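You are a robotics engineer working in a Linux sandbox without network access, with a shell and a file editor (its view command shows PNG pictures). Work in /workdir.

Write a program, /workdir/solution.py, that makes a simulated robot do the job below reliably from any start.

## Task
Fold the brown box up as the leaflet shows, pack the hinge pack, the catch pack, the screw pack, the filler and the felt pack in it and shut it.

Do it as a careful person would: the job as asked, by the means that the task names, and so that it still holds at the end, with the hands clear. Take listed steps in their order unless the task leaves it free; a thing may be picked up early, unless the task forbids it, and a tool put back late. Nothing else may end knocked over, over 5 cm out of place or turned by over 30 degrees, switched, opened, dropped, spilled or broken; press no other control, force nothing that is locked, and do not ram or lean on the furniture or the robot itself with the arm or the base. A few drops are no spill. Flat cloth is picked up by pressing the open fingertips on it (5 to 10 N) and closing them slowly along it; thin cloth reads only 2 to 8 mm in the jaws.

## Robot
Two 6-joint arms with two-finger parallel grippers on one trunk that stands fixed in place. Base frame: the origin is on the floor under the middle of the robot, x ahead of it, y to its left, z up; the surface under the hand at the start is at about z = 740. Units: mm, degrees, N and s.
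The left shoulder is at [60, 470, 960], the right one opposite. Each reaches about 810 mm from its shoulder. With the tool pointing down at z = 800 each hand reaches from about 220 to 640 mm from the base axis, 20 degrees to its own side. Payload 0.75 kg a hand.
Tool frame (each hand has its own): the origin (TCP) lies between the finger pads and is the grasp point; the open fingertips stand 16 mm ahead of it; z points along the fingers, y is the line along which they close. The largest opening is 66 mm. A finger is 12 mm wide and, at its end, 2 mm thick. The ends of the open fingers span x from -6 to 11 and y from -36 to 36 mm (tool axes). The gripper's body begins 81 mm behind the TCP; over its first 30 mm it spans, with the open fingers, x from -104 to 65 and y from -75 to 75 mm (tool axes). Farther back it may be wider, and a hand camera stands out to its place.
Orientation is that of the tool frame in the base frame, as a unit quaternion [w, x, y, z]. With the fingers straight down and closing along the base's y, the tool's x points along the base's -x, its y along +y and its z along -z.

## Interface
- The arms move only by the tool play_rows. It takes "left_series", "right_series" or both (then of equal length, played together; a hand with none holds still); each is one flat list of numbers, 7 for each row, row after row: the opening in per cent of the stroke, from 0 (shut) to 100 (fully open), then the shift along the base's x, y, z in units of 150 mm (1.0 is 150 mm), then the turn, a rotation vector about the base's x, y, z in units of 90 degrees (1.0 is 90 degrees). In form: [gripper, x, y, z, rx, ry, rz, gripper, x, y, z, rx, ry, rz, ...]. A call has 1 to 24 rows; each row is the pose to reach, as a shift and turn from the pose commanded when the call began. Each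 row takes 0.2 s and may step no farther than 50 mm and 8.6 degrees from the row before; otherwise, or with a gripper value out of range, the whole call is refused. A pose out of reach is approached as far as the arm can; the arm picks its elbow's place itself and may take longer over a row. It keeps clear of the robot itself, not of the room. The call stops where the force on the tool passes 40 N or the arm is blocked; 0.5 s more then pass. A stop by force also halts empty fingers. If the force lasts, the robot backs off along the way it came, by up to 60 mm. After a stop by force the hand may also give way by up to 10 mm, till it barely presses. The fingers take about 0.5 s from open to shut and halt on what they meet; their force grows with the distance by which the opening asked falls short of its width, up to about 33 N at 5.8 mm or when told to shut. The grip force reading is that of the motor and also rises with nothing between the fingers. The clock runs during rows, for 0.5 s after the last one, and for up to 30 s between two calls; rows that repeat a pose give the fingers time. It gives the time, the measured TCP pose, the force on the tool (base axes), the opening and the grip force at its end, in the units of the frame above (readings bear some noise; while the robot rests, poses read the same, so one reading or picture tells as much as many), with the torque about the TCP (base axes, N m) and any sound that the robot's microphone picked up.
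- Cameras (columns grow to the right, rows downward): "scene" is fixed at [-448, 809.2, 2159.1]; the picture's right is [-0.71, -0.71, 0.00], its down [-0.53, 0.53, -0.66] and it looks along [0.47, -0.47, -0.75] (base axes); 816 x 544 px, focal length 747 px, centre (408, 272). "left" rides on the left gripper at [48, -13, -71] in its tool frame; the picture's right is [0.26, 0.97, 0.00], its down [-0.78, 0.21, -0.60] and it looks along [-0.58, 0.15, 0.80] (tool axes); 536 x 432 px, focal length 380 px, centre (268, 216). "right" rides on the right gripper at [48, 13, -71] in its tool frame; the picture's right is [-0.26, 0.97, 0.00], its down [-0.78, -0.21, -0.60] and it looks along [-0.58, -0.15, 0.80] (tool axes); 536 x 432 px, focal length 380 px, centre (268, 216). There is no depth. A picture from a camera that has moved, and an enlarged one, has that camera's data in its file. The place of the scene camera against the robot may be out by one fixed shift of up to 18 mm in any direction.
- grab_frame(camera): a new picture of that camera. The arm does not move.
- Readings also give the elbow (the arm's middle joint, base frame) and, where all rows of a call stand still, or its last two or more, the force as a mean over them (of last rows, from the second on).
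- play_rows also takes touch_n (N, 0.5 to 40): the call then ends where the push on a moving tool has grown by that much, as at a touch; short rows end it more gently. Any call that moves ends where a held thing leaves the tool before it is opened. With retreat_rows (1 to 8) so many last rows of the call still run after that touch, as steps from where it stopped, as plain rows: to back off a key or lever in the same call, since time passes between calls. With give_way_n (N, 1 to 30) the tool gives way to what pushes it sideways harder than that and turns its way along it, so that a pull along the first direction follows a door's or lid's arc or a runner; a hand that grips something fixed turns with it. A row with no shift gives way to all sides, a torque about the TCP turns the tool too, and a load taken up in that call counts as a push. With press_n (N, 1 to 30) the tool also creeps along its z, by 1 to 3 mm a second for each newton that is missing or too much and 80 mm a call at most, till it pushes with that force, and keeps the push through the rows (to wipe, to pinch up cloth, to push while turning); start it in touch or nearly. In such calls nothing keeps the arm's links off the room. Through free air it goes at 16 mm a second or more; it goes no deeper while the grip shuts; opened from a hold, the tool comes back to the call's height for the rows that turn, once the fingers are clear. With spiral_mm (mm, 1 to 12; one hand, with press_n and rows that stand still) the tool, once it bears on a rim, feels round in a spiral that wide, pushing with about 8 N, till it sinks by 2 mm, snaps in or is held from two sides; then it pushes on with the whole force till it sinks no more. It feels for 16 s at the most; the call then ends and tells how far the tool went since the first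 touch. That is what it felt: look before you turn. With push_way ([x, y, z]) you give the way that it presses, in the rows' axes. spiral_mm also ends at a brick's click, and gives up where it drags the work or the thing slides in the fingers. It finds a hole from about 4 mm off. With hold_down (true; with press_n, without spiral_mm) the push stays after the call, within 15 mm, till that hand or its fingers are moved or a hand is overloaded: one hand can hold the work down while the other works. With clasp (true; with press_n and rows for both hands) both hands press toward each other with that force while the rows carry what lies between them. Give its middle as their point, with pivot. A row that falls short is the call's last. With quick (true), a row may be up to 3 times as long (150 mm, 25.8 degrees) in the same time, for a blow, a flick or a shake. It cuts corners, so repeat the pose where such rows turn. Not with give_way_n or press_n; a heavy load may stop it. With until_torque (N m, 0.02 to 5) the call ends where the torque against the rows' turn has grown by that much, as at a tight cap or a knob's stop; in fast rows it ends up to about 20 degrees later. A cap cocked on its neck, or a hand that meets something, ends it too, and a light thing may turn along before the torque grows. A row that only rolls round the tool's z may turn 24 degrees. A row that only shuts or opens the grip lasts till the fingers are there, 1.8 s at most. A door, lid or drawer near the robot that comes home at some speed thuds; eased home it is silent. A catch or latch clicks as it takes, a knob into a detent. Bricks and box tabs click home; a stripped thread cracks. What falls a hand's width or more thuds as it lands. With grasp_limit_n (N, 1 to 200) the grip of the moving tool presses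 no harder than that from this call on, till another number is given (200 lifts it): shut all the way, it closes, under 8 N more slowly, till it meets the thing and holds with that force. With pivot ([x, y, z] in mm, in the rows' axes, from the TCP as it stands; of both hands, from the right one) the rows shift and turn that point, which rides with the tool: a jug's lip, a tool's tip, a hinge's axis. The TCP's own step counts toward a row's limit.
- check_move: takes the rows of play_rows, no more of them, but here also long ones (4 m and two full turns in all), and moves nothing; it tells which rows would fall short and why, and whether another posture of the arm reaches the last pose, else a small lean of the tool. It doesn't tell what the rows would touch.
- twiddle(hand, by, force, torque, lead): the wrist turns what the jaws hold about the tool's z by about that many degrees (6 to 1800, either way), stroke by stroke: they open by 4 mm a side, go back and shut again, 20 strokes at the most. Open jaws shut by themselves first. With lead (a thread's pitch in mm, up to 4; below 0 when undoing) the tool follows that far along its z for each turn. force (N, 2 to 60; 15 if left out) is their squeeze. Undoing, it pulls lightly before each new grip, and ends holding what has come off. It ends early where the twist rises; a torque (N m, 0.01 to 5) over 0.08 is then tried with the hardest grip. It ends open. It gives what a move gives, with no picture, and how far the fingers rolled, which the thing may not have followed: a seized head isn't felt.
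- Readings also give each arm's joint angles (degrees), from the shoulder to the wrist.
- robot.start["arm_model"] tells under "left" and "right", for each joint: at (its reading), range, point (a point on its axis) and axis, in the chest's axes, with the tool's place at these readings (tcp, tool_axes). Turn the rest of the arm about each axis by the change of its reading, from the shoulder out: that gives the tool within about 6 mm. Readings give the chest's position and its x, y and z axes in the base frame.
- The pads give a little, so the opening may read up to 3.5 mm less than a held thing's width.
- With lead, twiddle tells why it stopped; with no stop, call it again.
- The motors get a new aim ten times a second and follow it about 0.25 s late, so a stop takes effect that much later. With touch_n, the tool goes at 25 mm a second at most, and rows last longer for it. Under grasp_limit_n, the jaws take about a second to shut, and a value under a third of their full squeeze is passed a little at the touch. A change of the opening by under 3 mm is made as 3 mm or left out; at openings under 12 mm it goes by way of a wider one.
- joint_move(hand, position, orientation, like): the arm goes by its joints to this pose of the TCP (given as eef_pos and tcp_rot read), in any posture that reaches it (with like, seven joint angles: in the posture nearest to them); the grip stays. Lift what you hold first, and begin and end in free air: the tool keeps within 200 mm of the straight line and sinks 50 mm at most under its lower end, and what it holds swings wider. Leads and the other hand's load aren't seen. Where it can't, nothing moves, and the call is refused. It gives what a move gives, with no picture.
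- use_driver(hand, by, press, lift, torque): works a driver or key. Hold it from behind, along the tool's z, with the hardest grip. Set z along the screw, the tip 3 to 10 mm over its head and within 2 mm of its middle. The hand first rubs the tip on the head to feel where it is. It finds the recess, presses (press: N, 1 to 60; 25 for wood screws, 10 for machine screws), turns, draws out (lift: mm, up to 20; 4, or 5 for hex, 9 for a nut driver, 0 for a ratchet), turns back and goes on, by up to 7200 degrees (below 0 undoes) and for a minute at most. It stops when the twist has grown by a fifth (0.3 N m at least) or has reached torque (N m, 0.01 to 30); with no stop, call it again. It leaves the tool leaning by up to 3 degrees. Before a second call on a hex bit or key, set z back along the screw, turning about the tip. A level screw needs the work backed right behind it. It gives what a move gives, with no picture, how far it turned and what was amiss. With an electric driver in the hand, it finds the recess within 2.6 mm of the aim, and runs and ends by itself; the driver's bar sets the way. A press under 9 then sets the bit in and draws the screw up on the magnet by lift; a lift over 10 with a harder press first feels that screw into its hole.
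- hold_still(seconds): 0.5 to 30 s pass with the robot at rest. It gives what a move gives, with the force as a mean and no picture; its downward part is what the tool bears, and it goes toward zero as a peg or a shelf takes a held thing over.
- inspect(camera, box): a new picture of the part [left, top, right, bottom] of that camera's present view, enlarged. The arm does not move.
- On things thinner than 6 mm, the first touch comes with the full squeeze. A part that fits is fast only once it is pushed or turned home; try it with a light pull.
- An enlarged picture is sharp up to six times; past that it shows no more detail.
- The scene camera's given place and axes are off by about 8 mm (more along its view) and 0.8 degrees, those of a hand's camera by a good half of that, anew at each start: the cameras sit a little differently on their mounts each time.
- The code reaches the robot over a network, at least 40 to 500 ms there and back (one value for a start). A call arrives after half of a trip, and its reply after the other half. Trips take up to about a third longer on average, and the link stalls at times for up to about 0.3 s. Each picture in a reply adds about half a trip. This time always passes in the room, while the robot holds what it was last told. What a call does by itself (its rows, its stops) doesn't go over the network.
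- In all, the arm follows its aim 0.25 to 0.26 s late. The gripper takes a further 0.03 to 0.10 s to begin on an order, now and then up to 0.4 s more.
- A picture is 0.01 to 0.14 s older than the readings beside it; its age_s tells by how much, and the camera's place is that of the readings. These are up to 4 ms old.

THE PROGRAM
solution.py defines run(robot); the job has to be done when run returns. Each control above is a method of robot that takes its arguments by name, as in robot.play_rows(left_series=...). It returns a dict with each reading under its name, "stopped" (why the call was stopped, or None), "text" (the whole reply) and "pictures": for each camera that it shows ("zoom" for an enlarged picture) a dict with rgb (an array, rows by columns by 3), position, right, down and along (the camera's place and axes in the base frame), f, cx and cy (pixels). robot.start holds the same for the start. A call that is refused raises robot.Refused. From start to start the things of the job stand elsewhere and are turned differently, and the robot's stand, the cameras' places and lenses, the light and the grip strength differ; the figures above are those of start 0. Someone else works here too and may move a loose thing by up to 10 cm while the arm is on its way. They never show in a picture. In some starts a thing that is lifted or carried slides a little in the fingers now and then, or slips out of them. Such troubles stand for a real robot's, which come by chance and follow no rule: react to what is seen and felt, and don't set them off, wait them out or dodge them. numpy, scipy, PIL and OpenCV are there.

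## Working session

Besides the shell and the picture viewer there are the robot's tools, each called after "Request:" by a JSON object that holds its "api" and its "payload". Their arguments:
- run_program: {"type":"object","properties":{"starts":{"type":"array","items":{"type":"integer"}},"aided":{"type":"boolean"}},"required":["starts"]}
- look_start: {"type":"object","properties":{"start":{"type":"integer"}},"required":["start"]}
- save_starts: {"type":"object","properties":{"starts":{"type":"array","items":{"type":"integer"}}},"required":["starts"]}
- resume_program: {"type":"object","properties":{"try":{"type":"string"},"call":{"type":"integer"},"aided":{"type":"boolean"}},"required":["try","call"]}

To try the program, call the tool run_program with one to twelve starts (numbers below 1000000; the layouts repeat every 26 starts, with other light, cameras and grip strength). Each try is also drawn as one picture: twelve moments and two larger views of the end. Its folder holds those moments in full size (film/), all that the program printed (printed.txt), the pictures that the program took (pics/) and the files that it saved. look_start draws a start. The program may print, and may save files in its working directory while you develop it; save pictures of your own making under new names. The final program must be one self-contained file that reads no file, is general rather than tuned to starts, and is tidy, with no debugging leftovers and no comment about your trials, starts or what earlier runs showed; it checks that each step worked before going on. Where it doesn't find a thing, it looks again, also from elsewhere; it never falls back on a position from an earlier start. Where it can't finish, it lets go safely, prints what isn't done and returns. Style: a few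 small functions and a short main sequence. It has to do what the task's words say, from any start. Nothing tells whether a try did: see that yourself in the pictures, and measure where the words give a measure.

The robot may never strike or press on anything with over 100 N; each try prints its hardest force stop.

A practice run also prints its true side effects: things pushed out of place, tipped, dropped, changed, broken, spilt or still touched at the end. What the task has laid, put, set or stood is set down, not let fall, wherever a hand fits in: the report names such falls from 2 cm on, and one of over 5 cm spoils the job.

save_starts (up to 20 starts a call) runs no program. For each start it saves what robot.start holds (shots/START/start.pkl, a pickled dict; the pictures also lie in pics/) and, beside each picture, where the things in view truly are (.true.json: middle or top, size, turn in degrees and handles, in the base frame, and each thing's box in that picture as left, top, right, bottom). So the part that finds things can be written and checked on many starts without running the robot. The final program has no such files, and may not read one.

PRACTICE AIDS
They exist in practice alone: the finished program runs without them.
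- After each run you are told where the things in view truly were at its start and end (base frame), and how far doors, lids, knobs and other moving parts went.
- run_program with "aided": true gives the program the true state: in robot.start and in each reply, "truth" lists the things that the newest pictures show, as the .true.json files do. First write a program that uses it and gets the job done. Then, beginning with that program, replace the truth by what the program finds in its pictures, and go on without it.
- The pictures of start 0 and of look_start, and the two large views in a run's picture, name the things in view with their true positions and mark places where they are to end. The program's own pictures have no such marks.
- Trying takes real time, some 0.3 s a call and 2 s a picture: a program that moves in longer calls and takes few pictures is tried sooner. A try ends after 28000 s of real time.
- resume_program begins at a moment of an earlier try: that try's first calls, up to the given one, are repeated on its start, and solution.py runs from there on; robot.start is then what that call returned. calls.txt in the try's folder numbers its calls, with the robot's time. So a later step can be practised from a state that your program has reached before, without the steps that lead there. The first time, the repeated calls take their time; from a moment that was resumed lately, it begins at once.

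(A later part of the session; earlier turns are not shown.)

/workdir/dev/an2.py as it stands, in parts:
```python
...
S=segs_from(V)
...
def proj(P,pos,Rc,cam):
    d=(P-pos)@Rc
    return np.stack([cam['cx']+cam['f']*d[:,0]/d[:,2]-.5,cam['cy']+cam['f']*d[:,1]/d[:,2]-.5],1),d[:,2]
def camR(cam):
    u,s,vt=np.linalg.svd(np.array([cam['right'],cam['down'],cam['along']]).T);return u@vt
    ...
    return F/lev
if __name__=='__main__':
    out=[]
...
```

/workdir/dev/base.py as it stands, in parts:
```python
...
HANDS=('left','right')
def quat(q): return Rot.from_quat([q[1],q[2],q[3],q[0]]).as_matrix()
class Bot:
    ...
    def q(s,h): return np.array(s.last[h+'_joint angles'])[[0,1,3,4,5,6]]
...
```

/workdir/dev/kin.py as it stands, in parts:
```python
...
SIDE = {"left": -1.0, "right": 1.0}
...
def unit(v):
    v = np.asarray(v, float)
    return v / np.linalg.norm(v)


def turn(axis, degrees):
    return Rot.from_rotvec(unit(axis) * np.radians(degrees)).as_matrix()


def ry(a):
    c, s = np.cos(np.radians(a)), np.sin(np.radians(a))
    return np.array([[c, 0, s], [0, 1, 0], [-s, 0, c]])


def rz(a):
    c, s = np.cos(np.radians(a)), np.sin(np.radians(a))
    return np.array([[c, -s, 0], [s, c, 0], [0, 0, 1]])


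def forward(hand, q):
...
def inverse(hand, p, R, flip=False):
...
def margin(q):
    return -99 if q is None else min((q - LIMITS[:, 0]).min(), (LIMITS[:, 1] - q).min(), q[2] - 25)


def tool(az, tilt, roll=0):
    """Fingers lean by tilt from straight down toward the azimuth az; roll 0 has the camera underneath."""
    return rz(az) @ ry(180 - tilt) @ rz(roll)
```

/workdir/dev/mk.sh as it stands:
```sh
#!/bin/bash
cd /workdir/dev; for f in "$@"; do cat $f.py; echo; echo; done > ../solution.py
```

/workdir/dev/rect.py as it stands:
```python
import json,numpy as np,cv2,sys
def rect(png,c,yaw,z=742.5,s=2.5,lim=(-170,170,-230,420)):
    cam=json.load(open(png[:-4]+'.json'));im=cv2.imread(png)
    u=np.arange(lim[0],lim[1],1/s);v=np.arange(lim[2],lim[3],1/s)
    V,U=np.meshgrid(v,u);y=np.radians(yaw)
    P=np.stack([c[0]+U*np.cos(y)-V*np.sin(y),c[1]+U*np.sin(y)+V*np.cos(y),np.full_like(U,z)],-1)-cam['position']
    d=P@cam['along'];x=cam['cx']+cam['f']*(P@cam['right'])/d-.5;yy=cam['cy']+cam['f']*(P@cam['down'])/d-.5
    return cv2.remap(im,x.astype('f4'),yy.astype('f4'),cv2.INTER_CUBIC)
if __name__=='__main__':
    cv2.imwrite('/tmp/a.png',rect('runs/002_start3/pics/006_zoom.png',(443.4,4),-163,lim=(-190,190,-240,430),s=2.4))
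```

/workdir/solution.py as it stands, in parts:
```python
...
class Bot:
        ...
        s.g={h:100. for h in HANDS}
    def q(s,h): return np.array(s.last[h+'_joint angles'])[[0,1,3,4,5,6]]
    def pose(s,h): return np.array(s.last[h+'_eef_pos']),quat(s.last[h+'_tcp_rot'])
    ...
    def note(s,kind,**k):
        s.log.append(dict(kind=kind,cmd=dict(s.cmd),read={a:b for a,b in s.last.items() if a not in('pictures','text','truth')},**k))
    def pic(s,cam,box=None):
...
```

```bash
cd /workdir/dev; cat > an3.py <<'E'
from an2 import *
np.set_printoptions(suppress=True,precision=2,linewidth=200)
F=pickle.load(open('/tmp/fits.pkl','rb'))
F=[f for f in F if np.abs(f['w'][:3]).max()<13 and len(f['y'])>80]
def rv(x): return Rot.from_rotvec(np.radians(x)).as_matrix()
# outline residuals per segment (mm, outward)
import collections
acc=collections.defaultdict(list)
for f in F:
    i=f['I'][:,0].astype(int);P2=S[i,0]+(S[i,1]-S[i,0])*f['I'][:,1:];f['P']=np.c_[P2,np.zeros(len(P2))]@f['B'].T+[*f['c'],742.8]
    x,d=proj(f['P'],*f['pose'],f['cam'])
    for a,r,dd in zip(i,f['res'],d): acc[a].append(-r*dd/380)
for a in sorted(acc): print(S[a].ravel(),len(acc[a]),np.median(acc[a]).round(2),end=' | ' if a%2==0 else '\n')
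def grav(h,q):
    s=SIDE[h];up=rz(s*q[0])@ry(q[1]);fo=up@ry(q[2]);R=fo@rz(s*q[3])@ry(q[4])
    e=up@[60,0,300];w=e+300*fo[:,2];ms=[(e/2,.8),((e+w)/2,.8),(w+100*R[:,2],1.0)]
    ax=[None,up[:,1],up[:,1],s*fo[:,2],R[:,1],None];org=[None,0*e,e,w,w,None];t=np.zeros(6)
    for j in (1,2,3,4):
        for p,m in ms[min(j-1,2):]: t[j]+=np.cross(p-org[j],[0,0,-9.81*m])@ax[j]/1000
    return t
def model(f,x,use):
    h=f['h'];q=f['q'];p0=np.array(f['read'][h+'_eef_pos']);R0=quat(f['read'][h+'_tcp_rot'])
    cp=R0.T@(f['cam']['position']-p0);cR=R0.T@camR(f['cam'])
    dq=x[:6]*('j' in use)+x[21:27]*grav(h,q)*('g' in use)+x[27:33]*np.sign(q-f['qprev'])*('k' in use)
    pa,Ra=forward(h,q);pb,Rb=forward(h,q+dq)
    p=p0+pb-pa+x[6:9]*('t' in use);R=Rb@Ra.T@R0
    if 'b' in use: R=rv(x[9:12])@R
    if 'a' in use: A=rz(SIDE[h]*q[0]);R=A@rv(x[18:21])@A.T@R
    return p+R@(cp+x[12:15]),R@rv(x[15:18])@cR
for run in ['004_start4','004_start1']:
  for h in HANDS:
    G=[f for f in F if f['run']==run and f['h']==h]
    for use in ['tb','ta','jt','jtb','jtbg','jtbgk']:
        def res(x): 
            return np.concatenate([((proj(f['P'][::4],*model(f,x,use),f['cam'])[0]-f['y'][::4])*f['n'][::4]).sum(1) for f in G]+[x*.3])
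        r=least_squares(res,np.zeros(33),loss='soft_l1');x=r.x
        print(run[-1],h[0],len(G),use,'rms px %.2f'%np.sqrt(np.mean(r.fun[:-33]**2)),*[f'{n}{x[a:b]}' for n,a,b in [('j',0,6),('t',6,9),('b',9,12),('a',18,21),('c',12,18),('g',21,27),('k',27,33)] if n in use+'c'])
E
time python3 an3.py
```

```text
[   0.  -213.5   40.  -213.5] 454 0.0 | [ -40.  -213.5    0.  -213.5] 451 0.04
[  42.  -216.5   72.  -216.5] 283 -0.01 | [ -72.  -216.5  -42.  -216.5] 297 0.06
[  74.  -213.5   96.5 -213.5] 179 -0.02 | [ -96.5 -213.5  -74.  -213.5] 217 0.07
[  96.5 -213.5   99.5 -156. ] 623 0.03 | [ -99.5 -156.   -96.5 -213.5] 686 -0.06
[ 105.  -159.   143.5 -159. ] 420 0.23 | [-143.5 -159.  -105.  -159. ] 466 0.25
[ 143.5 -159.   153.3 -140. ] 211 -0.27 | [-153.3 -140.  -143.5 -159. ] 257 -0.1
[ 153.3 -140.   153.3 -101. ] 353 -0.09 | [-153.3 -101.  -153.3 -140. ] 537 -0.05
[ 155. -100.  155.  100.] 1207 0.04 | [-155.  100. -155. -100.] 2788 0.04
[153.3 101.  153.3 139. ] 181 -0.15 | [-153.3  139.  -153.3  101. ] 432 -0.18
[153.3 139.  143.5 158. ] 100 -0.57 | [-143.5  158.  -153.3  139. ] 230 -0.41
[143.5 158.  105.  158. ] 238 0.02 | [-105.   158.  -143.5  158. ] 404 -0.03
[142. 211. 142. 322.] 140 0.13 | [-142.  322. -142.  211.] 788 0.08
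[142.  322.   98.  339.5] 23 0.26 | [ -98.   339.5 -142.   322. ] 214 0.29
[ 92. 349.  80. 392.] 43 0.25 | [-80. 392. -92. 349.] 177 -0.03
[ 80. 392.   0. 392.] 147 -0.05 | [  0. 392. -80. 392.] 195 -0.07
[ 38.  -94.5  74.  -94.5] 501 -0.02 | [-74.  -94.5 -38.  -94.5] 567 -0.04
[ 74.  -98.5  38.  -98.5] 498 0.21 | [-38.  -98.5 -74.  -98.5] 551 0.45
4 l 25 tb rms px 3.13 t[-1.49 -4.21 -6.38] b[ 2.14 -3.17 -4.54] c[-3.61  6.48 -0.93  0.99 -0.46 -1.92]
4 l 25 ta rms px 1.95 t[-0.36 -2.8  -1.14] a[ 2.71 -1.09 -2.91] c[-3.91  4.41  3.25  0.04 -0.25 -0.64]
4 l 25 jt rms px 0.45 j[ 0.67  0.32 -0.62 -2.6  -0.63 -2.17] t[-5.62 -1.41 -0.7 ] c[-4.97  4.77  3.5   0.2  -0.2  -1.49]
4 l 25 jtb rms px 0.43 j[ 0.7   0.31 -0.59 -2.6  -0.65 -2.15] t[-5.43 -1.51 -0.52] b[0.06 0.01 0.11] c[-4.73  5.04  3.77  0.23 -0.25 -1.39]
4 l 25 jtbg rms px 0.43 j[ 0.7   0.09 -0.39 -2.59 -0.68 -1.92] t[-5.14 -1.69 -0.47] b[0.11 0.06 0.09] c[-4.6   5.21  4.33  0.24 -0.27 -1.19] g[-0.    0.01 -0.02  0.13  0.1   0.  ]
4 l 25 jtbgk rms px 0.42 j[ 0.7   0.09 -0.38 -2.59 -0.68 -1.82] t[-5.2  -1.71 -0.48] b[0.11 0.07 0.08] c[-4.53  5.34  4.3   0.26 -0.29 -1.08] g[ 0.    0.01 -0.03  0.15  0.13 -0.  ] k[-0.   -0.   -0.   -0.    0.01 -0.01]
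4 r 24 tb rms px 2.18 t[-2.13  3.42 -1.05] b[-1.31 -2.67  3.73] c[ 2.05 -0.89  2.35 -0.18 -0.1  -0.49]
4 r 24 ta rms px 1.42 t[-0.46  4.57 -1.7 ] a[-2.24 -0.6   2.58] c[ 4.68 -1.06  1.88  0.27 -0.53 -1.64]
4 r 24 jt rms px 0.45 j[ 0.65  0.17 -0.13 -2.02 -0.55 -1.74] t[-2.14  3.02  0.19] c[ 3.18 -0.76  2.58  0.18 -0.35 -0.99]
4 r 24 jtb rms px 0.40 j[ 0.61  0.23 -0.05 -1.94 -0.58 -1.65] t[-2.27  3.24  0.45] b[ 0.06 -0.28  0.18] c[ 2.78 -0.83  1.91  0.14 -0.26 -0.99]
4 r 24 jtbg rms px 0.39 j[ 0.61  0.31 -0.09 -1.94 -0.62 -1.56] t[-2.44  3.08  1.66] b[ 0.09 -0.32  0.17] c[ 2.72 -0.98  2.68  0.14 -0.25 -1.08] g[ 0.   -0.    0.01  0.13  0.08  0.  ]
4 r 24 jtbgk rms px 0.39 j[ 0.62  0.22 -0.06 -1.96 -0.61 -1.65] t[-2.27  3.21  1.27] b[ 0.09 -0.28  0.15] c[ 2.72 -0.84  2.51  0.15 -0.25 -0.99] g[-0.    0.    0.01  0.13  0.08  0.  ] k[0.01 0.   0.01 0.01 0.01 0.01]
1 l 18 tb rms px 4.58 t[ 2.14 -8.9  -4.57] b[ 4.29 -4.73 -6.62] c[ 5.71 -0.68 -7.2   1.43 -0.32 -3.95]
1 l 18 ta rms px 2.72 t[ 1.32 -7.59 -0.62] a[ 5.59 -0.84 -5.25] c[ 6.66 -4.07 -1.57 -0.1  -0.81 -2.76]
1 l 18 jt rms px 0.64 j[ 1.42  0.63 -0.25 -4.96 -1.33  1.65] t[-4.5  -3.51  3.39] c[ 0.53 -0.01 -4.16  0.14  0.19  0.91]
1 l 18 jtb rms px 0.55 j[ 1.35  0.55 -0.23 -4.72 -1.13  1.59] t[-4.5  -3.82  1.81] b[ 0.07 -0.49 -0.34] c[ 0.43 -0.31 -4.77  0.17  0.23  0.67]
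1 l 18 jtbg rms px 0.54 j[ 1.34 -0.28  0.31 -4.67 -1.12  1.55] t[-3.34 -4.77 -0.31] b[ 0.26 -0.36 -0.41] c[ 0.72 -0.42 -4.34  0.16  0.18  0.58] g[ 0.    0.04 -0.05  0.22  0.06  0.  ]
1 l 18 jtbgk rms px 0.53 j[ 1.33 -0.36  0.34 -4.69 -1.17  1.25] t[-3.59 -4.73 -0.8 ] b[ 0.3  -0.3  -0.42] c[ 0.55 -0.66 -4.39  0.14  0.17  0.26] g[ 0.    0.04 -0.05  0.11 -0.    0.  ] k[-0.02  0.    0.01 -0.01  0.02  0.02]
1 r 18 tb rms px 4.21 t[  1.04  11.13 -17.14] b[ 3.73 -0.45 -3.92] c[  3.08 -10.04 -15.31  -0.21   0.74  -6.05]
1 r 18 ta rms px 2.37 t[-1.83  8.88 -6.19] a[ 1.92 -2.86 -2.73] c[ 2.38 -7.96 -4.21 -0.39  0.29 -4.93]
1 r 18 jt rms px 0.55 j[-0.64 -0.15 -0.3   1.85 -2.01 -2.78] t[-9.63  0.45 -0.9 ] c[-0.19 -4.83  6.4  -0.5  -0.23 -0.95]
1 r 18 jtb rms px 0.53 j[-0.58 -0.16 -0.36  1.75 -1.96 -3.38] t[-9.15  0.25 -1.15] b[ 0.05  0.18 -0.2 ] c[-0.12 -4.29  6.53 -0.48 -0.27 -0.43]
1 r 18 jtbg rms px 0.53 j[-0.56 -0.33 -0.2   1.74 -1.95 -3.6 ] t[-8.77  0.41 -2.47] b[ 0.02  0.24 -0.18] c[-0.09 -4.05  5.74 -0.47 -0.28 -0.18] g[-0.    0.01 -0.03 -0.14 -0.03  0.  ]
1 r 18 jtbgk rms px 0.51 j[-0.52 -0.38 -0.28  1.73 -1.94 -3.43] t[-8.28  0.4  -2.51] b[ 0.01  0.27 -0.2 ] c[ 0.14 -3.94  5.83 -0.44 -0.3  -0.32] g[-0.    0.01  0.   -0.18 -0.15  0.  ] k[-0.    0.01  0.01 -0.01 -0.02  0.  ]
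real	2m31.465s
user	3m4.051s
sys	0m0.148s
```

```bash
cd /workdir/dev; cat > an4.py <<'E'
from an2 import *
L=pickle.load(open('../runs/004_start4/log.pkl','rb'))
pics=[e for e in L if e['kind']=='pic' and e['cam']=='left']
e=pics[0];cam=e['pic'];p0=np.array(e['read']['left_eef_pos']);R0=quat(e['read']['left_tcp_rot'])
cp=R0.T@(cam['position']-p0);cR=R0.T@camR(cam);print(cp,cR.round(4).tolist())
cp=cp+[-4.97,4.77,3.5];cR=Rot.from_rotvec(np.radians([.2,-.2,-1.49])).as_matrix()@cR
im=np.mean([(e['pic']['rgb']/255.)**.6*255 for e in pics],0).astype('u1')
outs=[]
for y in(-33,33):
    xs=np.arange(-35,35,.1);zs=np.arange(-45,25,.1);X,Z=np.meshgrid(xs,zs)
    x,d=proj(np.c_[X.ravel(),np.full(X.size,y),Z.ravel()],cp,cR,cam)
    o=cv2.remap(im,x[:,0].reshape(X.shape).astype('f4'),x[:,1].reshape(X.shape).astype('f4'),cv2.INTER_LINEAR)
    for k in range(-30,31,10):
        for z in range(-40,25,10): cv2.circle(o,((k+35)*10,(z+45)*10),5 if k==0 and z==0 else 2,(255,0,0),-1)
    outs.append(o)
cv2.imwrite('/tmp/a.png',np.hstack(outs)[...,::-1])
E
python3 an4.py
cat > an5.py <<'E'
from rect import *
outs=[]
for s in range(20):
    o=rect(f'../shots/{s}/pics/000_scene.png',(0,0),0,z=740,s=.26,lim=(100,1000,-750,750))
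    for x in (200,300,400,500,600,700,800): 
        for y in range(-700,701,100): cv2.circle(o,(int((y+750)*.26),int((x-100)*.26)),1,(0,0,255) if x!=400 or y else (0,255,255),-1)
    cv2.putText(o,str(s),(5,20),0,.6,(0,255,255),2);outs.append(o)
cv2.imwrite('/tmp/b.png',np.vstack([np.hstack(outs[i:i+4]) for i in range(0,20,4)]))
E
python3 an5.py
```

```text
[ 48.4 -12.5 -70.1] [[0.2555, -0.7755, -0.5773], [0.9668, 0.2054, 0.152], [0.0007, -0.597, 0.8023]]
```

View /tmp/a.png

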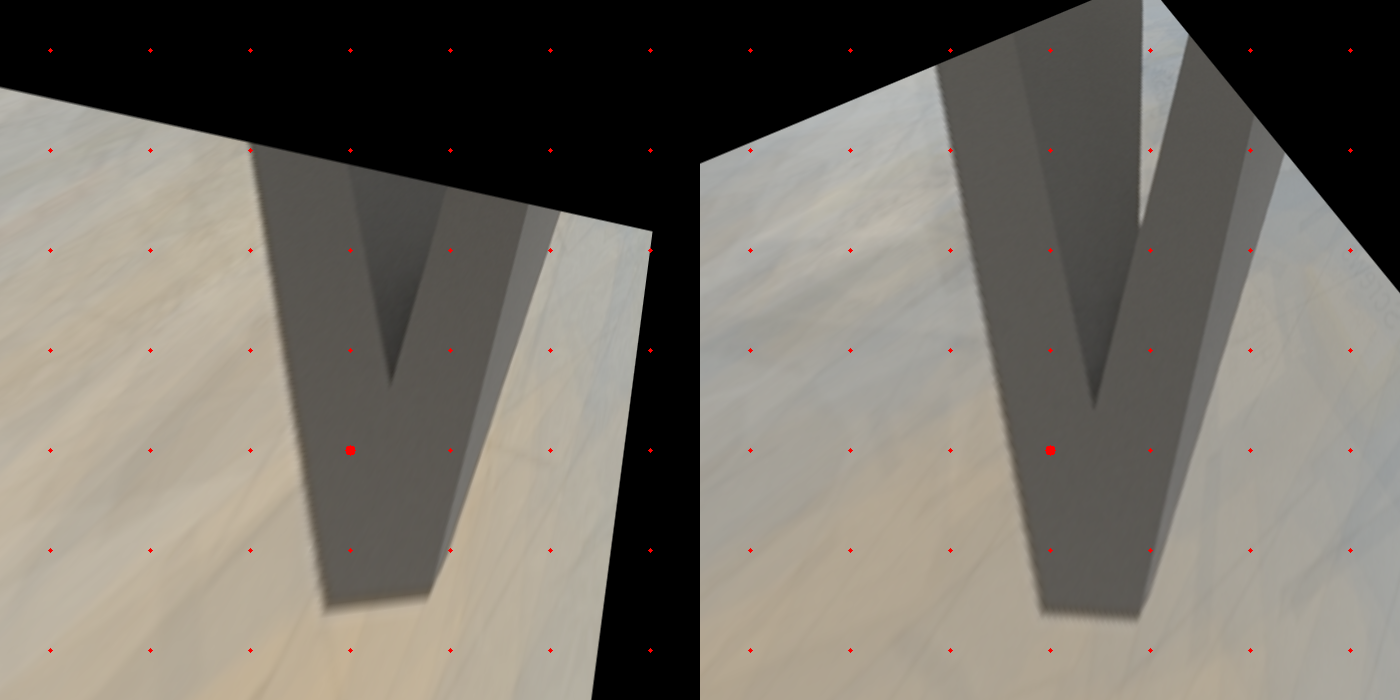

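View /tmp/b.png

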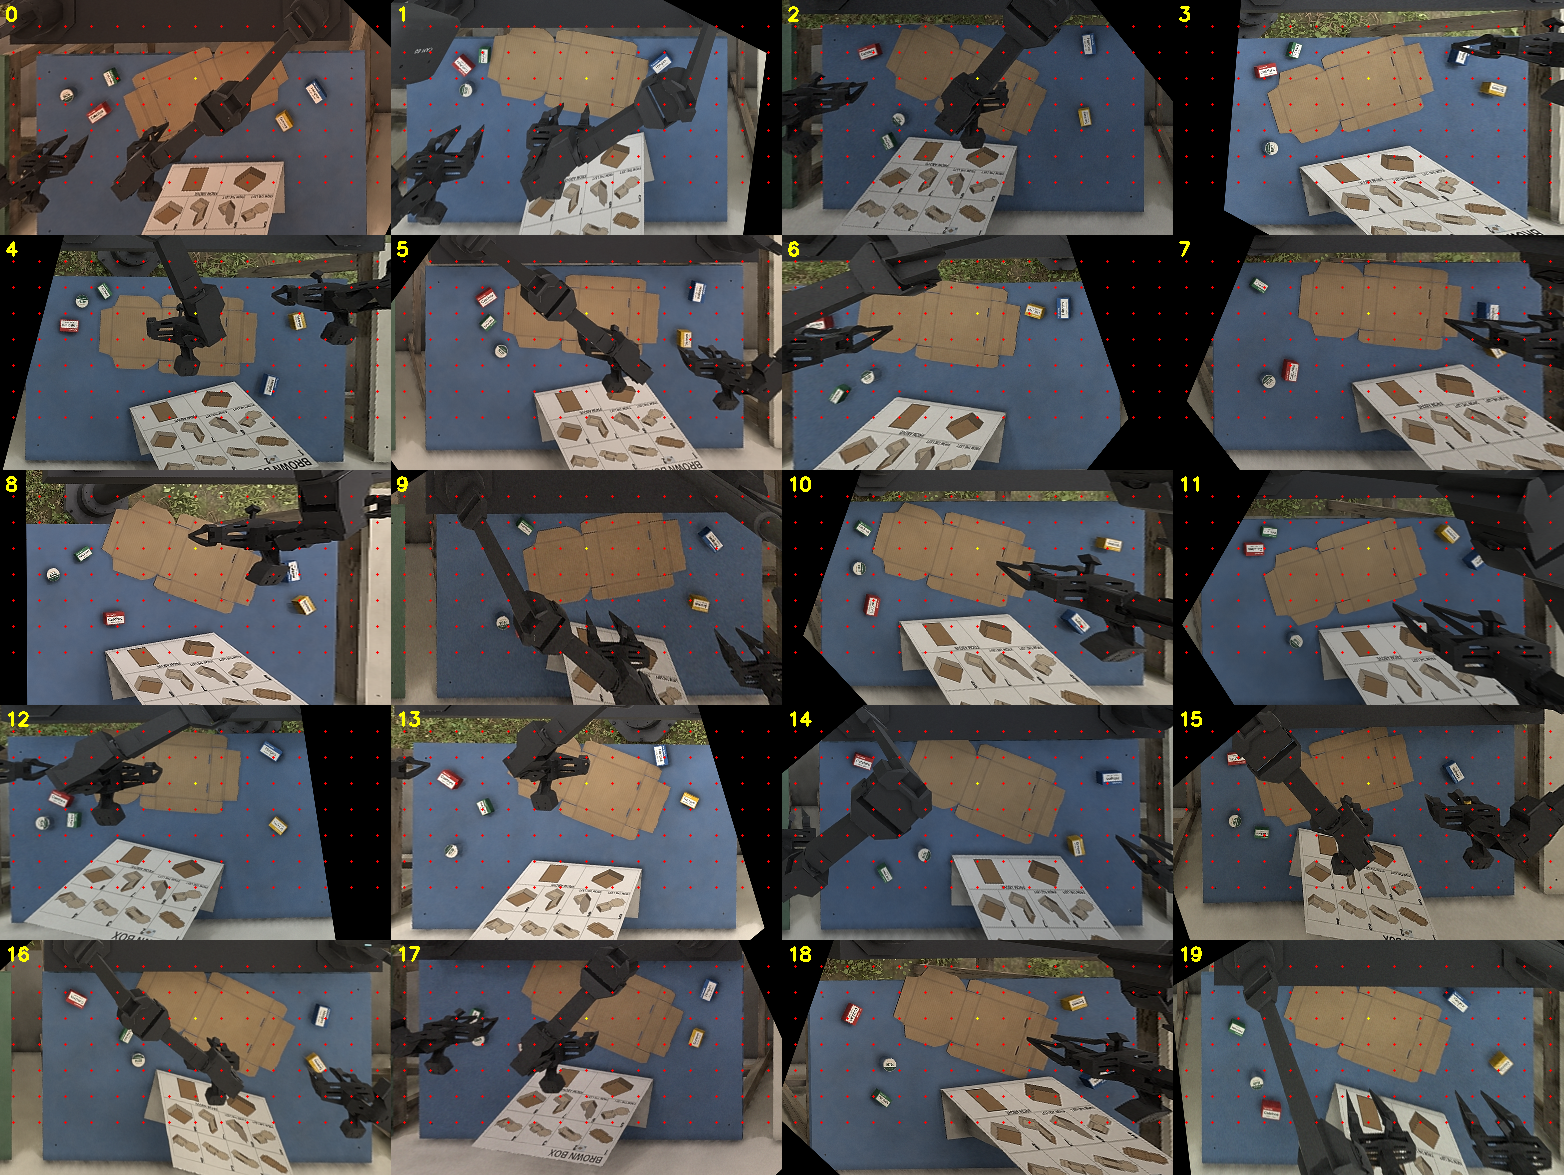

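```bash
cd /workdir/dev; cat > base2.py <<'E'
import pickle, time
np.set_printoptions(suppress=True,precision=1,linewidth=200)
HANDS=('left','right')
CAL={4:{'left':([0.67,0.32,-0.62,-2.6,-0.63,-1.0],[-5.62,-1.41,-0.7]),'right':([0.65,0.17,-0.13,-2.02,-0.55,-2.5],[-2.14,3.02,0.19])},
     1:{'left':([1.42,0.63,-0.25,-4.96,-1.33,1.0],[-4.5,-3.51,3.39]),'right':([-0.64,-0.15,-0.3,1.85,-2.01,-3.5],[-9.63,0.45,-0.9])}}
def quat(q): return Rot.from_quat([q[1],q[2],q[3],q[0]]).as_matrix()
def ang(R): return np.degrees(Rot.from_matrix(R).as_rotvec())
class Bot:
    def __init__(s,robot,start):
        s.r=robot;s.last=robot.start;s.log=[];s.cal=CAL[start]
        s.sent={h:(np.array(robot.start[h+'_eef_pos']),quat(robot.start[h+'_tcp_rot'])) for h in HANDS}
        s.cmd={h:s.pose(h) for h in HANDS};s.bias={h:np.zeros(3) for h in HANDS}
        s.g={h:100. for h in HANDS}
    def q(s,h): return np.array(s.last[h+'_joint angles'])[[0,1,3,4,5,6]]
    def pose(s,h):
        j,t=s.cal[h];q=s.q(h);pa,Ra=forward(h,q);pb,Rb=forward(h,q+j)
        return s.last[h+'_eef_pos']+pb-pa+t,Rb@Ra.T@quat(s.last[h+'_tcp_rot'])
    def asread(s,h,p,R):
        j,t=s.cal[h];q=inverse(h,p-t,R)
        if margin(q)<0: raise RuntimeError(f'reach {h} {p} {q}')
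        a,B=forward(h,q-j);return a+[-.3,-.3*SIDE[h],.5],B
    def path(s,h,ways,step,ang):
        p,R=s.cmd[h];g=s.g[h];out=[]
        for w in ways:
            p1=p if w[0] is None else np.array(w[0],float);R1=R if len(w)<2 or w[1] is None else w[1];g=w[2] if len(w)>2 else g
            rv=Rot.from_matrix(R1@R.T).as_rotvec()
            n=max(1,int(np.ceil(max(np.linalg.norm(p1-p)/step,np.degrees(np.linalg.norm(rv))/ang))))
            for i in range(1,n+1): out.append((p+(p1-p)*i/n,Rot.from_rotvec(rv*i/n).as_matrix()@R,g))
            p,R=p1,R1
        return out
    def go(s,left=None,right=None,step=30,ang=7,**kw):
        P={h:s.path(h,w,step,ang) for h,w in(('left',left),('right',right)) if w}
        n=max(len(v) for v in P.values())
        for h in P: P[h]+= [P[h][-1]]*(n-len(P[h]))
        k=int(np.ceil(n/np.ceil(n/24)))
        for i in range(0,n,k):
            a={};new={}
            for h in P:
                p0,R0=s.sent[h];rows=[]
                for p,R,g in P[h][i:i+k]:
                    p,R=new[h]=s.asread(h,p+s.bias[h],R)
                    rows+=[g,*((p-p0)/150),*(Rot.from_matrix(R@R0.T).as_rotvec()/(np.pi/2))]
                a[h+'_series']=[float(x) for x in rows]
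            r=s.r.play_rows(**a,**kw);s.last=r;s.sent.update(new)
            for h in P:
                p,R,g=P[h][i:i+k][-1];s.cmd[h]=(p,R);s.g[h]=g
            odd=[l for l in r['text'].split('\n') if not l.startswith(('clock','left_','right_','chest','left joints','right joints'))]
            if odd or r['stopped']: print('ODD',r['clock'],r['stopped'],odd)
            if r['stopped'] or any('out of reach' in l for l in odd): raise RuntimeError('stopped')
    def settle(s,h,n=3,tol=1.,gain=1.):
        for i in range(n):
            e=s.cmd[h][0]-s.pose(h)[0]
            if np.linalg.norm(e)<tol: break
            s.bias[h]+=e*gain;s.go(**{h:[(None,)]})
    def pic(s,cam,box=None):
        r=s.r.inspect(camera=cam,box=[int(x) for x in box]) if box is not None else s.r.grab_frame(camera=cam)
        s.last=dict(s.last,truth=r.get('truth'));return list(r['pictures'].values())[0]
    def zoom(s,p,size=150):
        c=s.r.start['pictures']['scene'];d=np.array(p)-c['position'];z=d@c['along'];x=c['cx']+c['f']*(d@c['right'])/z;y=c['cy']+c['f']*(d@c['down'])/z;w=size*c['f']/z
        return s.pic('scene',[max(0,x-1.5*w),max(0,y-w),min(816,x+1.5*w),min(544,y+w)])
    def state(s):
        T={t['name']:t for t in s.last['truth']};b=T.get('brown box',{})
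        return f"{b.get('centre')} {b.get('yaw')} t{b.get('tilt')} "+' '.join(f"{''.join(w[0] for w in n[10:].split())}={t['now']:.0f}" for n,t in T.items() if abs(t.get('now',0))>0)
    def say(s,h,tag='',tip=(3.5,0,16)):
        p,R=s.pose(h);c,C=s.cmd[h]
        print(tag,h[0],'tip',s.B.T@(p+R@tip-s.c),'err',s.B.T@(p+R@tip-c-C@tip),'rot',ang(R@C.T),'F',s.B.T@s.last[h+'_ft_force'],s.state())
    def frame(s,c,yaw): s.c=np.array([*c,740.]);s.B=rz(yaw)
    def W(s,u,v,z): return s.c+s.B@[u,v,z]
def at(p,R,tip=(3.5,0,16),g=None):
    return (np.array(p)-R@tip,R)+(() if g is None else (g,))
def axes(z,y):
    z=unit(z);y=unit(y-z*np.dot(y,z));return np.array([np.cross(y,z),y,z]).T
E
cat > e2.py <<'E'
def run(robot):
    b=Bot(robot,1);b.frame((407,13),169.56);W=b.W;B=b.B
    Rh=tool(60,35)
    # left: fingers point along +v, 40 deg tilt; pad faces +u and a little up
    Rl=B@turn([0,1,0],-15)@axes([0,np.sin(.7),-np.cos(.7)],np.array([-1.,0,0]))
    print(Rl)
    tip=(8.5,33,16)
    b.go(right=[at(W(30,70,60),Rh,g=0)],left=[at(W(-165,-40,90),Rl,tip)])
    b.say('right');b.settle('right');b.say('right')
    for z in (20,8,4,0,-4,-8,-12):
        b.go(right=[at(W(30,70,z),Rh)],step=15);b.say('right',z)
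    b.go(left=[at(W(-165,-40,15),Rl,tip)]);b.say('left','',tip)
    for i in range(3): b.settle('left',1,.3);b.say('left','',tip)
    for z in (6,2,-2,-4):
        b.go(left=[at(W(-165,-40,z),Rl,tip)],step=15);b.say('left',z,tip)
    b.pic('left');b.pic('scene')
    for u in (-158,-152,-147):
        b.go(left=[at(W(u,-40,-2),Rl,tip)],step=15);b.say('left',u,tip)
    b.pic('left')
    for a in (5,10,20,30,45,60,75,90):
        r=47;b.go(left=[at(W(-101.5-r*np.cos(np.radians(a)),-40,r*np.sin(np.radians(a))),Rl,tip)],step=8);b.say('left',a,tip)
        if a in(20,60,90): b.pic('left')
    for a in (100,115,130,145,160):
        r=42;b.go(left=[at(W(-101.5-r*np.cos(np.radians(a)),-40,r*np.sin(np.radians(a))),Rl,tip)],step=8);b.say('left',a,tip)
        if a in (100,130,160):
            b.zoom(W(0,0,0),200)
            b.go(left=[at(W(-101.5-r*np.cos(np.radians(x)),-40,r*np.sin(np.radians(x))),Rl,tip) for x in range(a,25,-15)],step=12);b.say('left','back',tip)
            b.last=robot.hold_still(seconds=3);b.say('left','wait',tip)
            b.go(left=[at(W(-101.5-r*np.cos(np.radians(x)),-40,r*np.sin(np.radians(x))),Rl,tip) for x in range(40,a+1,15)],step=12) if a<160 else 0
    b.zoom(W(0,0,0),200)
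E
./mk.sh kin base2 e2
cat > fake.py <<'E'
"""Kinematic stand-in for the robot: catches reach errors and typos before a real try."""
import sys,pickle,json,numpy as np
sys.path.insert(0,'/workdir/dev')
from kin import *
class Fake:
    class Refused(Exception): pass
    def __init__(s,n):
        s.start=pickle.load(open(f'/workdir/shots/{n}/start.pkl','rb'));s.start['truth']=json.load(open(f'/workdir/shots/{n}/pics/000_scene.true.json'))['things']
        s.P={h:(np.array(s.start[h+'_eef_pos']),Rot.from_quat(np.roll(s.start[h+'_tcp_rot'],-1)).as_matrix()) for h in SIDE};s.t=0;s.g={h:100 for h in SIDE}
    def reply(s):
        r=dict(s.start,text='clock',clock=s.t,pictures={})
        for h,(p,R) in s.P.items():
            q=inverse(h,p,R);r[h+'_eef_pos']=list(p);r[h+'_tcp_rot']=list(np.roll(Rot.from_matrix(R).as_quat(),1));r[h+'_joint angles']=list(np.insert(q,2,0));r[h+'_opening']=s.g[h]*.66
        return r
    def play_rows(s,left_series=None,right_series=None,**k):
        for h,x in(('left',left_series),('right',right_series)):
            if not x: continue
            x=np.reshape(x,(-1,7));p0,R0=s.P[h];assert len(x)<=24
            for r in x:
                p,R=p0+150*r[1:4],Rot.from_rotvec(r[4:]*np.pi/2).as_matrix()@R0;pp,RR=s.P[h]
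                assert np.linalg.norm(p-pp)<=50 and np.degrees(Rot.from_matrix(R@RR.T).magnitude())<=8.6,'row too long'
                q,qq=inverse(h,p,R),inverse(h,pp,RR)
                if margin(q)<0 or np.abs(q-qq).max()>40: print('JOINTS',h,qq,q)
                s.P[h]=(p,R);s.g[h]=r[0]
        s.t+=.2*len(x)+.7;return s.reply()
    def hold_still(s,seconds): s.t+=seconds;return s.reply()
    def grab_frame(s,camera): return dict(truth=s.start['truth'],pictures={camera:s.start['pictures'][camera]})
    def inspect(s,camera,box): return s.grab_frame(camera)
if __name__=='__main__':
    g={};exec(compile(open('/workdir/solution.py').read(),'solution.py','exec'),g);f=Fake(int(sys.argv[1]));g['run'](f);print('fake ok',f.t)
E
python3 fake.py 1 | tail -5
```

```text
[[-0.   0.9 -0.3]
 [ 0.8 -0.2 -0.6]
 [-0.6 -0.3 -0.7]]Traceback (most recent call last):
  File "/workdir/dev/fake.py", line 30, in <module>
    g={};exec(compile(open('/workdir/solution.py').read(),'solution.py','exec'),g);f=Fake(int(sys.argv[1]));g['run'](f);print('fake ok',f.t)
                                                                                                            ~~~~~~~~^^^
  File "solution.py", line 143, in run
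    b.go(right=[at(W(30,70,60),Rh,g=0)],left=[at(W(-165,-40,90),Rl,tip)])
    ~~~~^^^^^^^^^^^^^^^^^^^^^^^^^^^^^^^^^^^^^^^^^^^^^^^^^^^^^^^^^^^^^^^^^
  File "solution.py", line 102, in go
    p,R=new[h]=s.asread(h,p+s.bias[h],R)
               ~~~~~~~~^^^^^^^^^^^^^^^^^
  File "solution.py", line 81, in asread
    if margin(q)<0: raise RuntimeError(f'reach {h} {p} {q}')
                    ^^^^^^^^^^^^^^^^^^^^^^^^^^^^^^^^^^^^^^^^
RuntimeError: reach left [532.6  33.5 870.1] None
```

```bash
cd /workdir/dev; sed -i 's/turn(\[0,1,0\],-15)@axes(\[0,np.sin(.7),-np.cos(.7)\]/turn([0,1,0],-8)@axes([0,np.sin(.87),-np.cos(.87)]/; s/,-40,/,-85,/g; s/    print(Rl)//' e2.py; ./mk.sh kin base2 e2; python3 fake.py 1 | tail -3
```

```text
-4 r tip [30.2 70.3 -3.5] err [0.2 0.3 0.5] rot [ 0. -0.  0.] F [ 0.6  0.3 -0.4] [407.0, 13.0, 741.0] 170.0 t0 
-8 r tip [30.2 70.3 -7.5] err [0.2 0.3 0.5] rot [ 0.  0. -0.] F [ 0.6  0.3 -0.4] [407.0, 13.0, 741.0] 170.0 t0 
-12 r tip [ 30.2  70.3 -11.5] err [0.2 0.3 0.5] rot [-0.  0.  0.] F [ 0.6  0.3 -0.4] [407.0, 13.0, 741.0] 170.0 t0 Traceback (most recent call last):
  File "/workdir/dev/fake.py", line 30, in <module>
    g={};exec(compile(open('/workdir/solution.py').read(),'solution.py','exec'),g);f=Fake(int(sys.argv[1]));g['run'](f);print('fake ok',f.t)
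                                                                                                            ~~~~~~~~^^^
  File "solution.py", line 147, in run
    b.go(left=[at(W(-165,-85,15),Rl,tip)]);b.say('left','',tip)
    ~~~~^^^^^^^^^^^^^^^^^^^^^^^^^^^^^^^^^^
  File "solution.py", line 102, in go
    p,R=new[h]=s.asread(h,p+s.bias[h],R)
               ~~~~~~~~^^^^^^^^^^^^^^^^^
  File "solution.py", line 81, in asread
    if margin(q)<0: raise RuntimeError(f'reach {h} {p} {q}')
                    ^^^^^^^^^^^^^^^^^^^^^^^^^^^^^^^^^^^^^^^^
RuntimeError: reach left [556.1  78.8 801.2] [ 23.8  72.5  30.4  51.8  76.7 -85.5]
```

Request:
{"api": "run_program", "payload": {"starts": [1], "aided": true}}

```text
start 1: the program crashed; ended at 11 s after 9 calls; force stops 0; side effects: fit box is still touched; picture: runs/005_start1/film.png
truly, at the start (base frame, mm): brown box middle [407.0, 13.0, 741.0], turned 170.0 degrees; hinge pack middle [354.0, 287.0, 750.0], turned 129.0 degrees; brown box inside top [407.0, 12.0, 743.0], turned 170.0 degrees; catch pack middle [364.0, -473.0, 750.0], turned -135.0 degrees; screw pack middle [477.0, 304.0, 750.0], turned -156.0 degrees; filler middle [455.0, -459.0, 750.0], turned 169.0 degrees; felt pack middle [325.0, -393.0, 749.0], turned 177.0 degrees; brown box lid middle [361.0, -234.0, 741.0], turned to 0.0 degrees (shut 90.0, open 0.0); brown box right side middle [281.0, 37.0, 741.0], turned to 0.0 degrees (shut 90.0, open 0.0); brown box right lid wing middle [245.0, -216.0, 741.0], turned to 0.0 degrees (shut 90.0, open 0.0); brown box right front ear middle [304.0, 162.0, 741.0], turned to -0.0 degrees (shut 90.0, open 0.0); brown box back wall middle [384.0, -113.0, 741.0], turned to -0.0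 degrees (shut 90.0, open 0.0); brown box lid flap middle [340.0, -350.0, 741.0], turned to 0.0 degrees (shut 90.0, open 0.0); brown box left lid wing middle [477.0, -259.0, 741.0], turned to 0.0 degrees (shut 90.0, open 0.0); brown box right back ear middle [258.0, -89.0, 741.0], turned to 0.0 degrees (shut 90.0, open 0.0); brown box front wall middle [430.0, 139.0, 741.0], turned to -0.0 degrees (shut 90.0, open 0.0)
truly, at the end (base frame, mm): brown box middle [413.0, 21.0, 741.0], turned 169.0 degrees; hinge pack middle [355.0, 291.0, 750.0], turned 131.0 degrees; brown box inside top [413.0, 19.0, 743.0], turned 169.0 degrees; catch pack middle [364.0, -473.0, 750.0], turned -135.0 degrees; screw pack middle [477.0, 304.0, 750.0], turned -156.0 degrees; filler middle [455.0, -459.0, 750.0], turned 169.0 degrees; felt pack middle [325.0, -393.0, 749.0], turned 177.0 degrees; brown box back wall middle [389.0, -105.0, 742.0], turned to 0.1 degrees (shut 90.0, open 0.0); brown box right back ear middle [264.0, -81.0, 742.0], turned to 0.0 degrees (shut 90.0, open 0.0); brown box left front ear middle [562.0, 123.0, 742.0], turned to -0.0 degrees (shut 90.0, open 0.0); brown box right side middle [287.0, 45.0, 742.0], turned to 0.1 degrees (shut 90.0, open 0.0); brown box left side middle [539.0, -2.0, 742.0], turned to 0.1 degrees (shut 90.0, open 0.0); brown box left back ear middle [515.0, -128.0, 742.0], turned to 0.0 degrees (shut 90.0, open 0.0); brown box front wall middle [436.0, 147.0, 742.0], turned to 0.1 degrees (shut 90.0, open 0.0); brown box lid middle [367.0, -226.0, 742.0], turned to -0.1 degrees (shut 90.0, open 0.0); brown box wall top middle [442.0, 177.0, 742.0], turned to 0.3 degrees (shut 90.0, open 0.0)
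truly, parts that move: brown box lid turns from 90 (shut) to 0 (open) degrees: 0 at the start, -0.1 to 0 on the way, -0.1 at the end; brown box right side turns from 90 (shut) to 0 (open) degrees: 0 at the start, 0 to 0.1 on the way, 0.1 at the end; brown box right lid wing turns from 90 (shut) to 0 (open) degrees: 0 at the start, 0 to 0 on the way, 0 at the end; brown box right front ear turns from 90 (shut) to 0 (open) degrees: -0 at the start, -0 to -0 on the way, -0 at the end; brown box back wall turns from 90 (shut) to 0 (open) degrees: -0 at the start, -0 to 0.1 on the way, 0.1 at the end; brown box lid flap turns from 90 (shut) to 0 (open) degrees: 0 at the start, 0 to 0 on the way, 0 at the end; brown box left lid wing turns from 90 (shut) to 0 (open) degrees: 0 at the start, 0 to 0 on the way, 0 at the end; brown box right back ear turns from 90 (shut) to 0 (open) degrees: 0 at the start, 0 to 0 on the way, 0 at the end
 r tip [31.7 76.4 61.3] err [1.7 6.4 1.3] rot [-0.   0.7  0.1] F [0.4 2.1 1. ] [407.0, 13.0, 741.0] 170.0 t0 
 r tip [30.3 70.7 59.6] err [ 0.3  0.7 -0.4] rot [ 0.   0.6 -0. ] F [2.1 3.2 0.9] [407.0, 13.0, 741.0] 170.0 t0 
20 r tip [31.8 70.6 19.3] err [ 1.8  0.6 -0.7] rot [-0.3  0.9  0.5] F [0.9 2.1 1.7] [407.0, 13.0, 741.0] 170.0 t0 
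8 r tip [32.3 70.3  7.7] err [ 2.3  0.3 -0.3] rot [-0.   0.9  0.7] F [1.1 2.1 2.2] [407.0, 13.0, 741.0] 170.0 t0 
4 r tip [31.6 68.5  7. ] err [ 1.6 -1.5  3. ] rot [0.2 0.8 0.5] F [2.2 2.4 6.3] [408.0, 14.0, 741.0] 169.0 t0 
0 r tip [30.7 66.9  6.7] err [ 0.7 -3.1  6.7] rot [0.6 0.6 0.4] F [ 1.9  5.5 11.1] [409.0, 16.0, 741.0] 169.0 t0 rs=0
-4 r tip [29.4 64.9  6.5] err [-0.6 -5.1 10.5] rot [1.  0.2 0.5] F [ 3.   7.7 15.1] [410.0, 17.0, 741.0] 169.0 t0 bw=0 rs=0 ls=0 fw=0
-8 r tip [28.6 62.9  6.7] err [-1.4 -7.1 14.7] rot [ 1.4 -0.2  0.6] F [ 3.5  8.5 17.8] [412.0, 19.0, 741.0] 169.0 t0 bw=0 rs=0 ls=0 fw=0 l=-0 wt=0
-12 r tip [27.5 61.1  6.7] err [-2.5 -8.9 18.7] rot [ 1.9 -0.6  0.7] F [ 4.4 10.  20.2] [413.0, 21.0, 741.0] 169.0 t0 bw=0 rs=0 ls=0 fw=0 l=-0 wt=0
Traceback (most recent call last):
  File "solution.py", line 147, in run
    b.go(left=[at(W(-165,-85,15),Rl,tip)]);b.say('left','',tip)
    ~~~~^^^^^^^^^^^^^^^^^^^^^^^^^^^^^^^^^^
  File "solution.py", line 102, in go
    p,R=new[h]=s.asread(h,p+s.bias[h],R)
               ~~~~~~~~^^^^^^^^^^^^^^^^^
  File "solution.py", line 81, in asread
    if margin(q)<0: raise RuntimeError(f'reach {h} {p} {q}')
                    ^^^^^^^^^^^^^^^^^^^^^^^^^^^^^^^^^^^^^^^^
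RuntimeError: reach left [556.1  78.8 801.2] [ 23.8  72.5  30.4  51.8  76.7 -85.5]
```

```bash
cd /workdir; d=$(ls -d runs/* | tail -1); cat $d/printed.txt; ls $d/pics/*png
```

```text
 r tip [31.7 76.4 61.3] err [1.7 6.4 1.3] rot [-0.   0.7  0.1] F [0.4 2.1 1. ] [407.0, 13.0, 741.0] 170.0 t0 
 r tip [30.3 70.7 59.6] err [ 0.3  0.7 -0.4] rot [ 0.   0.6 -0. ] F [2.1 3.2 0.9] [407.0, 13.0, 741.0] 170.0 t0 
20 r tip [31.8 70.6 19.3] err [ 1.8  0.6 -0.7] rot [-0.3  0.9  0.5] F [0.9 2.1 1.7] [407.0, 13.0, 741.0] 170.0 t0 
8 r tip [32.3 70.3  7.7] err [ 2.3  0.3 -0.3] rot [-0.   0.9  0.7] F [1.1 2.1 2.2] [407.0, 13.0, 741.0] 170.0 t0 
4 r tip [31.6 68.5  7. ] err [ 1.6 -1.5  3. ] rot [0.2 0.8 0.5] F [2.2 2.4 6.3] [408.0, 14.0, 741.0] 169.0 t0 
0 r tip [30.7 66.9  6.7] err [ 0.7 -3.1  6.7] rot [0.6 0.6 0.4] F [ 1.9  5.5 11.1] [409.0, 16.0, 741.0] 169.0 t0 rs=0
-4 r tip [29.4 64.9  6.5] err [-0.6 -5.1 10.5] rot [1.  0.2 0.5] F [ 3.   7.7 15.1] [410.0, 17.0, 741.0] 169.0 t0 bw=0 rs=0 ls=0 fw=0
-8 r tip [28.6 62.9  6.7] err [-1.4 -7.1 14.7] rot [ 1.4 -0.2  0.6] F [ 3.5  8.5 17.8] [412.0, 19.0, 741.0] 169.0 t0 bw=0 rs=0 ls=0 fw=0 l=-0 wt=0
-12 r tip [27.5 61.1  6.7] err [-2.5 -8.9 18.7] rot [ 1.9 -0.6  0.7] F [ 4.4 10.  20.2] [413.0, 21.0, 741.0] 169.0 t0 bw=0 rs=0 ls=0 fw=0 l=-0 wt=0
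Traceback (most recent call last):
  File "solution.py", line 147, in run
    b.go(left=[at(W(-165,-85,15),Rl,tip)]);b.say('left','',tip)
    ~~~~^^^^^^^^^^^^^^^^^^^^^^^^^^^^^^^^^^
  File "solution.py", line 102, in go
    p,R=new[h]=s.asread(h,p+s.bias[h],R)
               ~~~~~~~~^^^^^^^^^^^^^^^^^
  File "solution.py", line 81, in asread
    if margin(q)<0: raise RuntimeError(f'reach {h} {p} {q}')
                    ^^^^^^^^^^^^^^^^^^^^^^^^^^^^^^^^^^^^^^^^
RuntimeError: reach left [556.1  78.8 801.2] [ 23.8  72.5  30.4  51.8  76.7 -85.5]
runs/005_start1/pics/000_left.png
runs/005_start1/pics/000_right.png
runs/005_start1/pics/000_scene.png
```

```bash
cd /workdir/dev; cat >> kin.py <<'E'


def jacobian(hand, q):
    """Shift (mm) and turn (rad) of the tool for a radian of each joint."""
    p, R = forward(hand, q)
    columns = []
    for step in np.eye(6) * 1e-3:
        p1, R1 = forward(hand, q + step)
        columns.append(np.r_[p1 - p, Rot.from_matrix(R1 @ R.T).as_rotvec()] / np.radians(1e-3))
    return np.array(columns).T
E
cat > an6.py <<'E'
from kin import *
exec(open('base.py').read())
np.set_printoptions(suppress=True,precision=2,linewidth=200)
D=[];T=[];Q=[]
for run in('004_start4','004_start1'):
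  L=pickle.load(open(f'../runs/{run}/log.pkl','rb'))
  for i,e in enumerate(L):
    if e['kind']=='pic':
        h=e['cam'];r=e['read'];p,R=e['cmd'][h];qc=inverse(h,p,R);q=np.array(r[h+'_joint angles'])[[0,1,3,4,5,6]]
        J=jacobian(h,q);J[:3]/=1000
        D.append(q-qc);T.append(J.T@np.r_[r[h+'_mean force'],r[h+'_torque']]);Q.append(q)
D=np.array(D);T=np.array(T);Q=np.array(Q)
for j in range(6):
    A=np.c_[T[:,j],np.ones(len(T))];x=np.linalg.lstsq(A,D[:,j],rcond=None)[0]
    print(j,'deg/Nm',x,'res',np.std(D[:,j]-A@x).round(2),'sd dq',np.std(D[:,j]).round(2),'torque pct',np.percentile(T[:,j],[5,25,50,75,95]))
for k in np.argsort(Q[:,2])[::5]: print(Q[k].round(),D[k],T[k])
E
python3 an6.py
```

```text
0 deg/Nm [-0.25 -0.16] res 0.34 sd dq 0.34 torque pct [-0.35 -0.15 -0.03  0.1   0.27]
1 deg/Nm [-0.82  0.39] res 0.98 sd dq 1.01 torque pct [-0.28  0.01  0.25  0.37  0.78]
2 deg/Nm [ 0.46 -0.19] res 1.08 sd dq 1.19 torque pct [-1.27 -0.91  0.82  1.3   1.57]
3 deg/Nm [0.38 0.21] res 1.03 sd dq 1.03 torque pct [-0.09 -0.04  0.    0.05  0.11]
4 deg/Nm [-0.35  0.98] res 1.28 sd dq 1.3 torque pct [-0.87 -0.58  0.46  0.76  1.18]
5 deg/Nm [ 2.48 -0.27] res 0.97 sd dq 0.97 torque pct [-0.03 -0.01  0.    0.02  0.04]
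[60. 51. 37. -1. 95. 47.] [-0.08 -0.92  2.23 -0.   -1.03 -0.21] [ 0.02  1.09  1.86 -0.02  1.53 -0.02]
[55. 52. 47.  5. 73. 61.] [ 0.01 -2.23  4.15 -0.07 -2.39  0.02] [-0.05  0.59  1.54 -0.08  1.24  0.01]
[ 53.  42.  63. -10.  54.  84.] [ 0.01 -0.65  1.1  -0.89 -0.47  0.66] [-0.35  0.48  1.44 -0.06  0.97 -0.03]
[ 36.  39.  67.  -1.  77. -95.] [-0.53  0.93 -2.39  0.86  3.36 -0.49] [-0.22 -0.64 -0.62 -0.05 -0.17  0.04]
[  45.   35.   73.   -4.   78. -102.] [-0.26  0.24 -0.99  0.42  2.47 -0.35] [-0.2   0.18  1.14 -0.03  0.79  0.  ]
[41. 36. 79. -3. 71. 42.] [-0.15 -0.89  1.6  -0.08 -0.95 -0.04] [-0.15  0.29  1.06 -0.01  0.65  0.01]
[55. 30. 81.  7. 53. 34.] [-0.39 -1.04  1.36  0.4  -0.38 -0.53] [ 0.13  0.33  1.33 -0.05  0.79 -0.02]
[54. 27. 87. -3. 64. -5.] [-0.37  1.27  0.15  1.57  0.23 -1.26] [ 0.18  0.13 -1.16  0.02 -0.97 -0.02]
[34. 18. 88.  0. 79.  1.] [-0.13  1.47  0.25  0.69  0.4  -0.4 ] [ 0.19  0.79  0.64  0.1   0.01 -0.02]
[ 51.  27.  91.   4.  52. -72.] [-0.18 -0.05 -0.56  1.29  1.49 -0.89] [ 0.04 -0.27  0.14  0.05  0.1   0.03]
[ 61.  22.  96. -11.  55.  48.] [-0.29 -0.95  1.44  0.42 -0.92 -0.78] [-0.16  0.34  1.37  0.06  0.75  0.  ]
[ 62.  24.  98. -31.  31. 143.] [ 0.23  1.45 -0.07 -1.92  1.06  1.6 ] [ 0.03  0.33 -0.84 -0.04 -0.49  0.04]
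[ 73.  20. 104. -40.  35. 161.] [ 0.48  1.33  0.05 -1.52  0.97  1.57] [ 0.36  0.47 -0.62 -0.01 -0.57  0.  ]
[ 63.  19. 107. -17.  32.  94.] [ 0.22 -0.69 -0.28 -1.53  0.68  1.58] [-0.1  -0.82 -0.79 -0.07 -0.18  0.  ]
[ 22.   4. 109.   3.  60. -26.] [-0.69  1.13 -0.82  1.67  1.66 -1.74] [ 0.06  0.01 -0.95 -0.01 -0.61 -0.02]
[  12.   11.  110.   29.   54. -165.] [ 0.31  1.7  -1.9  -2.18  2.6   2.43] [-0.2   0.27 -0.88  0.05 -0.73 -0.03]
[ 17.  -0. 112.  11.  58. -53.] [-0.58  1.37 -1.63  1.48  2.25 -1.31] [-0.05  0.09 -0.92  0.05 -0.73  0.01]
[ 42.   3. 115.  -1.  59.  17.] [-0.15  0.29 -0.19  1.01  0.21 -0.92] [ 0.06 -0.06 -1.09  0.07 -0.77  0.04]
[ 45.  11. 118. -10.  42. -31.] [-0.36  0.99 -0.28  1.6   1.   -2.06] [ 0.28 -0.05 -1.16 -0.02 -0.66 -0.03]
[ 38.  11. 124.  40.  36.  -9.] [-0.1   0.28  0.46  1.07 -0.04 -0.76] [-0.2   0.21 -0.8   0.07 -0.59 -0.03]
[ 25. -15. 128.   9.  56. -44.] [-0.93  0.73 -1.13  1.49  2.15 -1.37] [-0.03  0.02 -0.92  0.18 -0.58  0.05]
```

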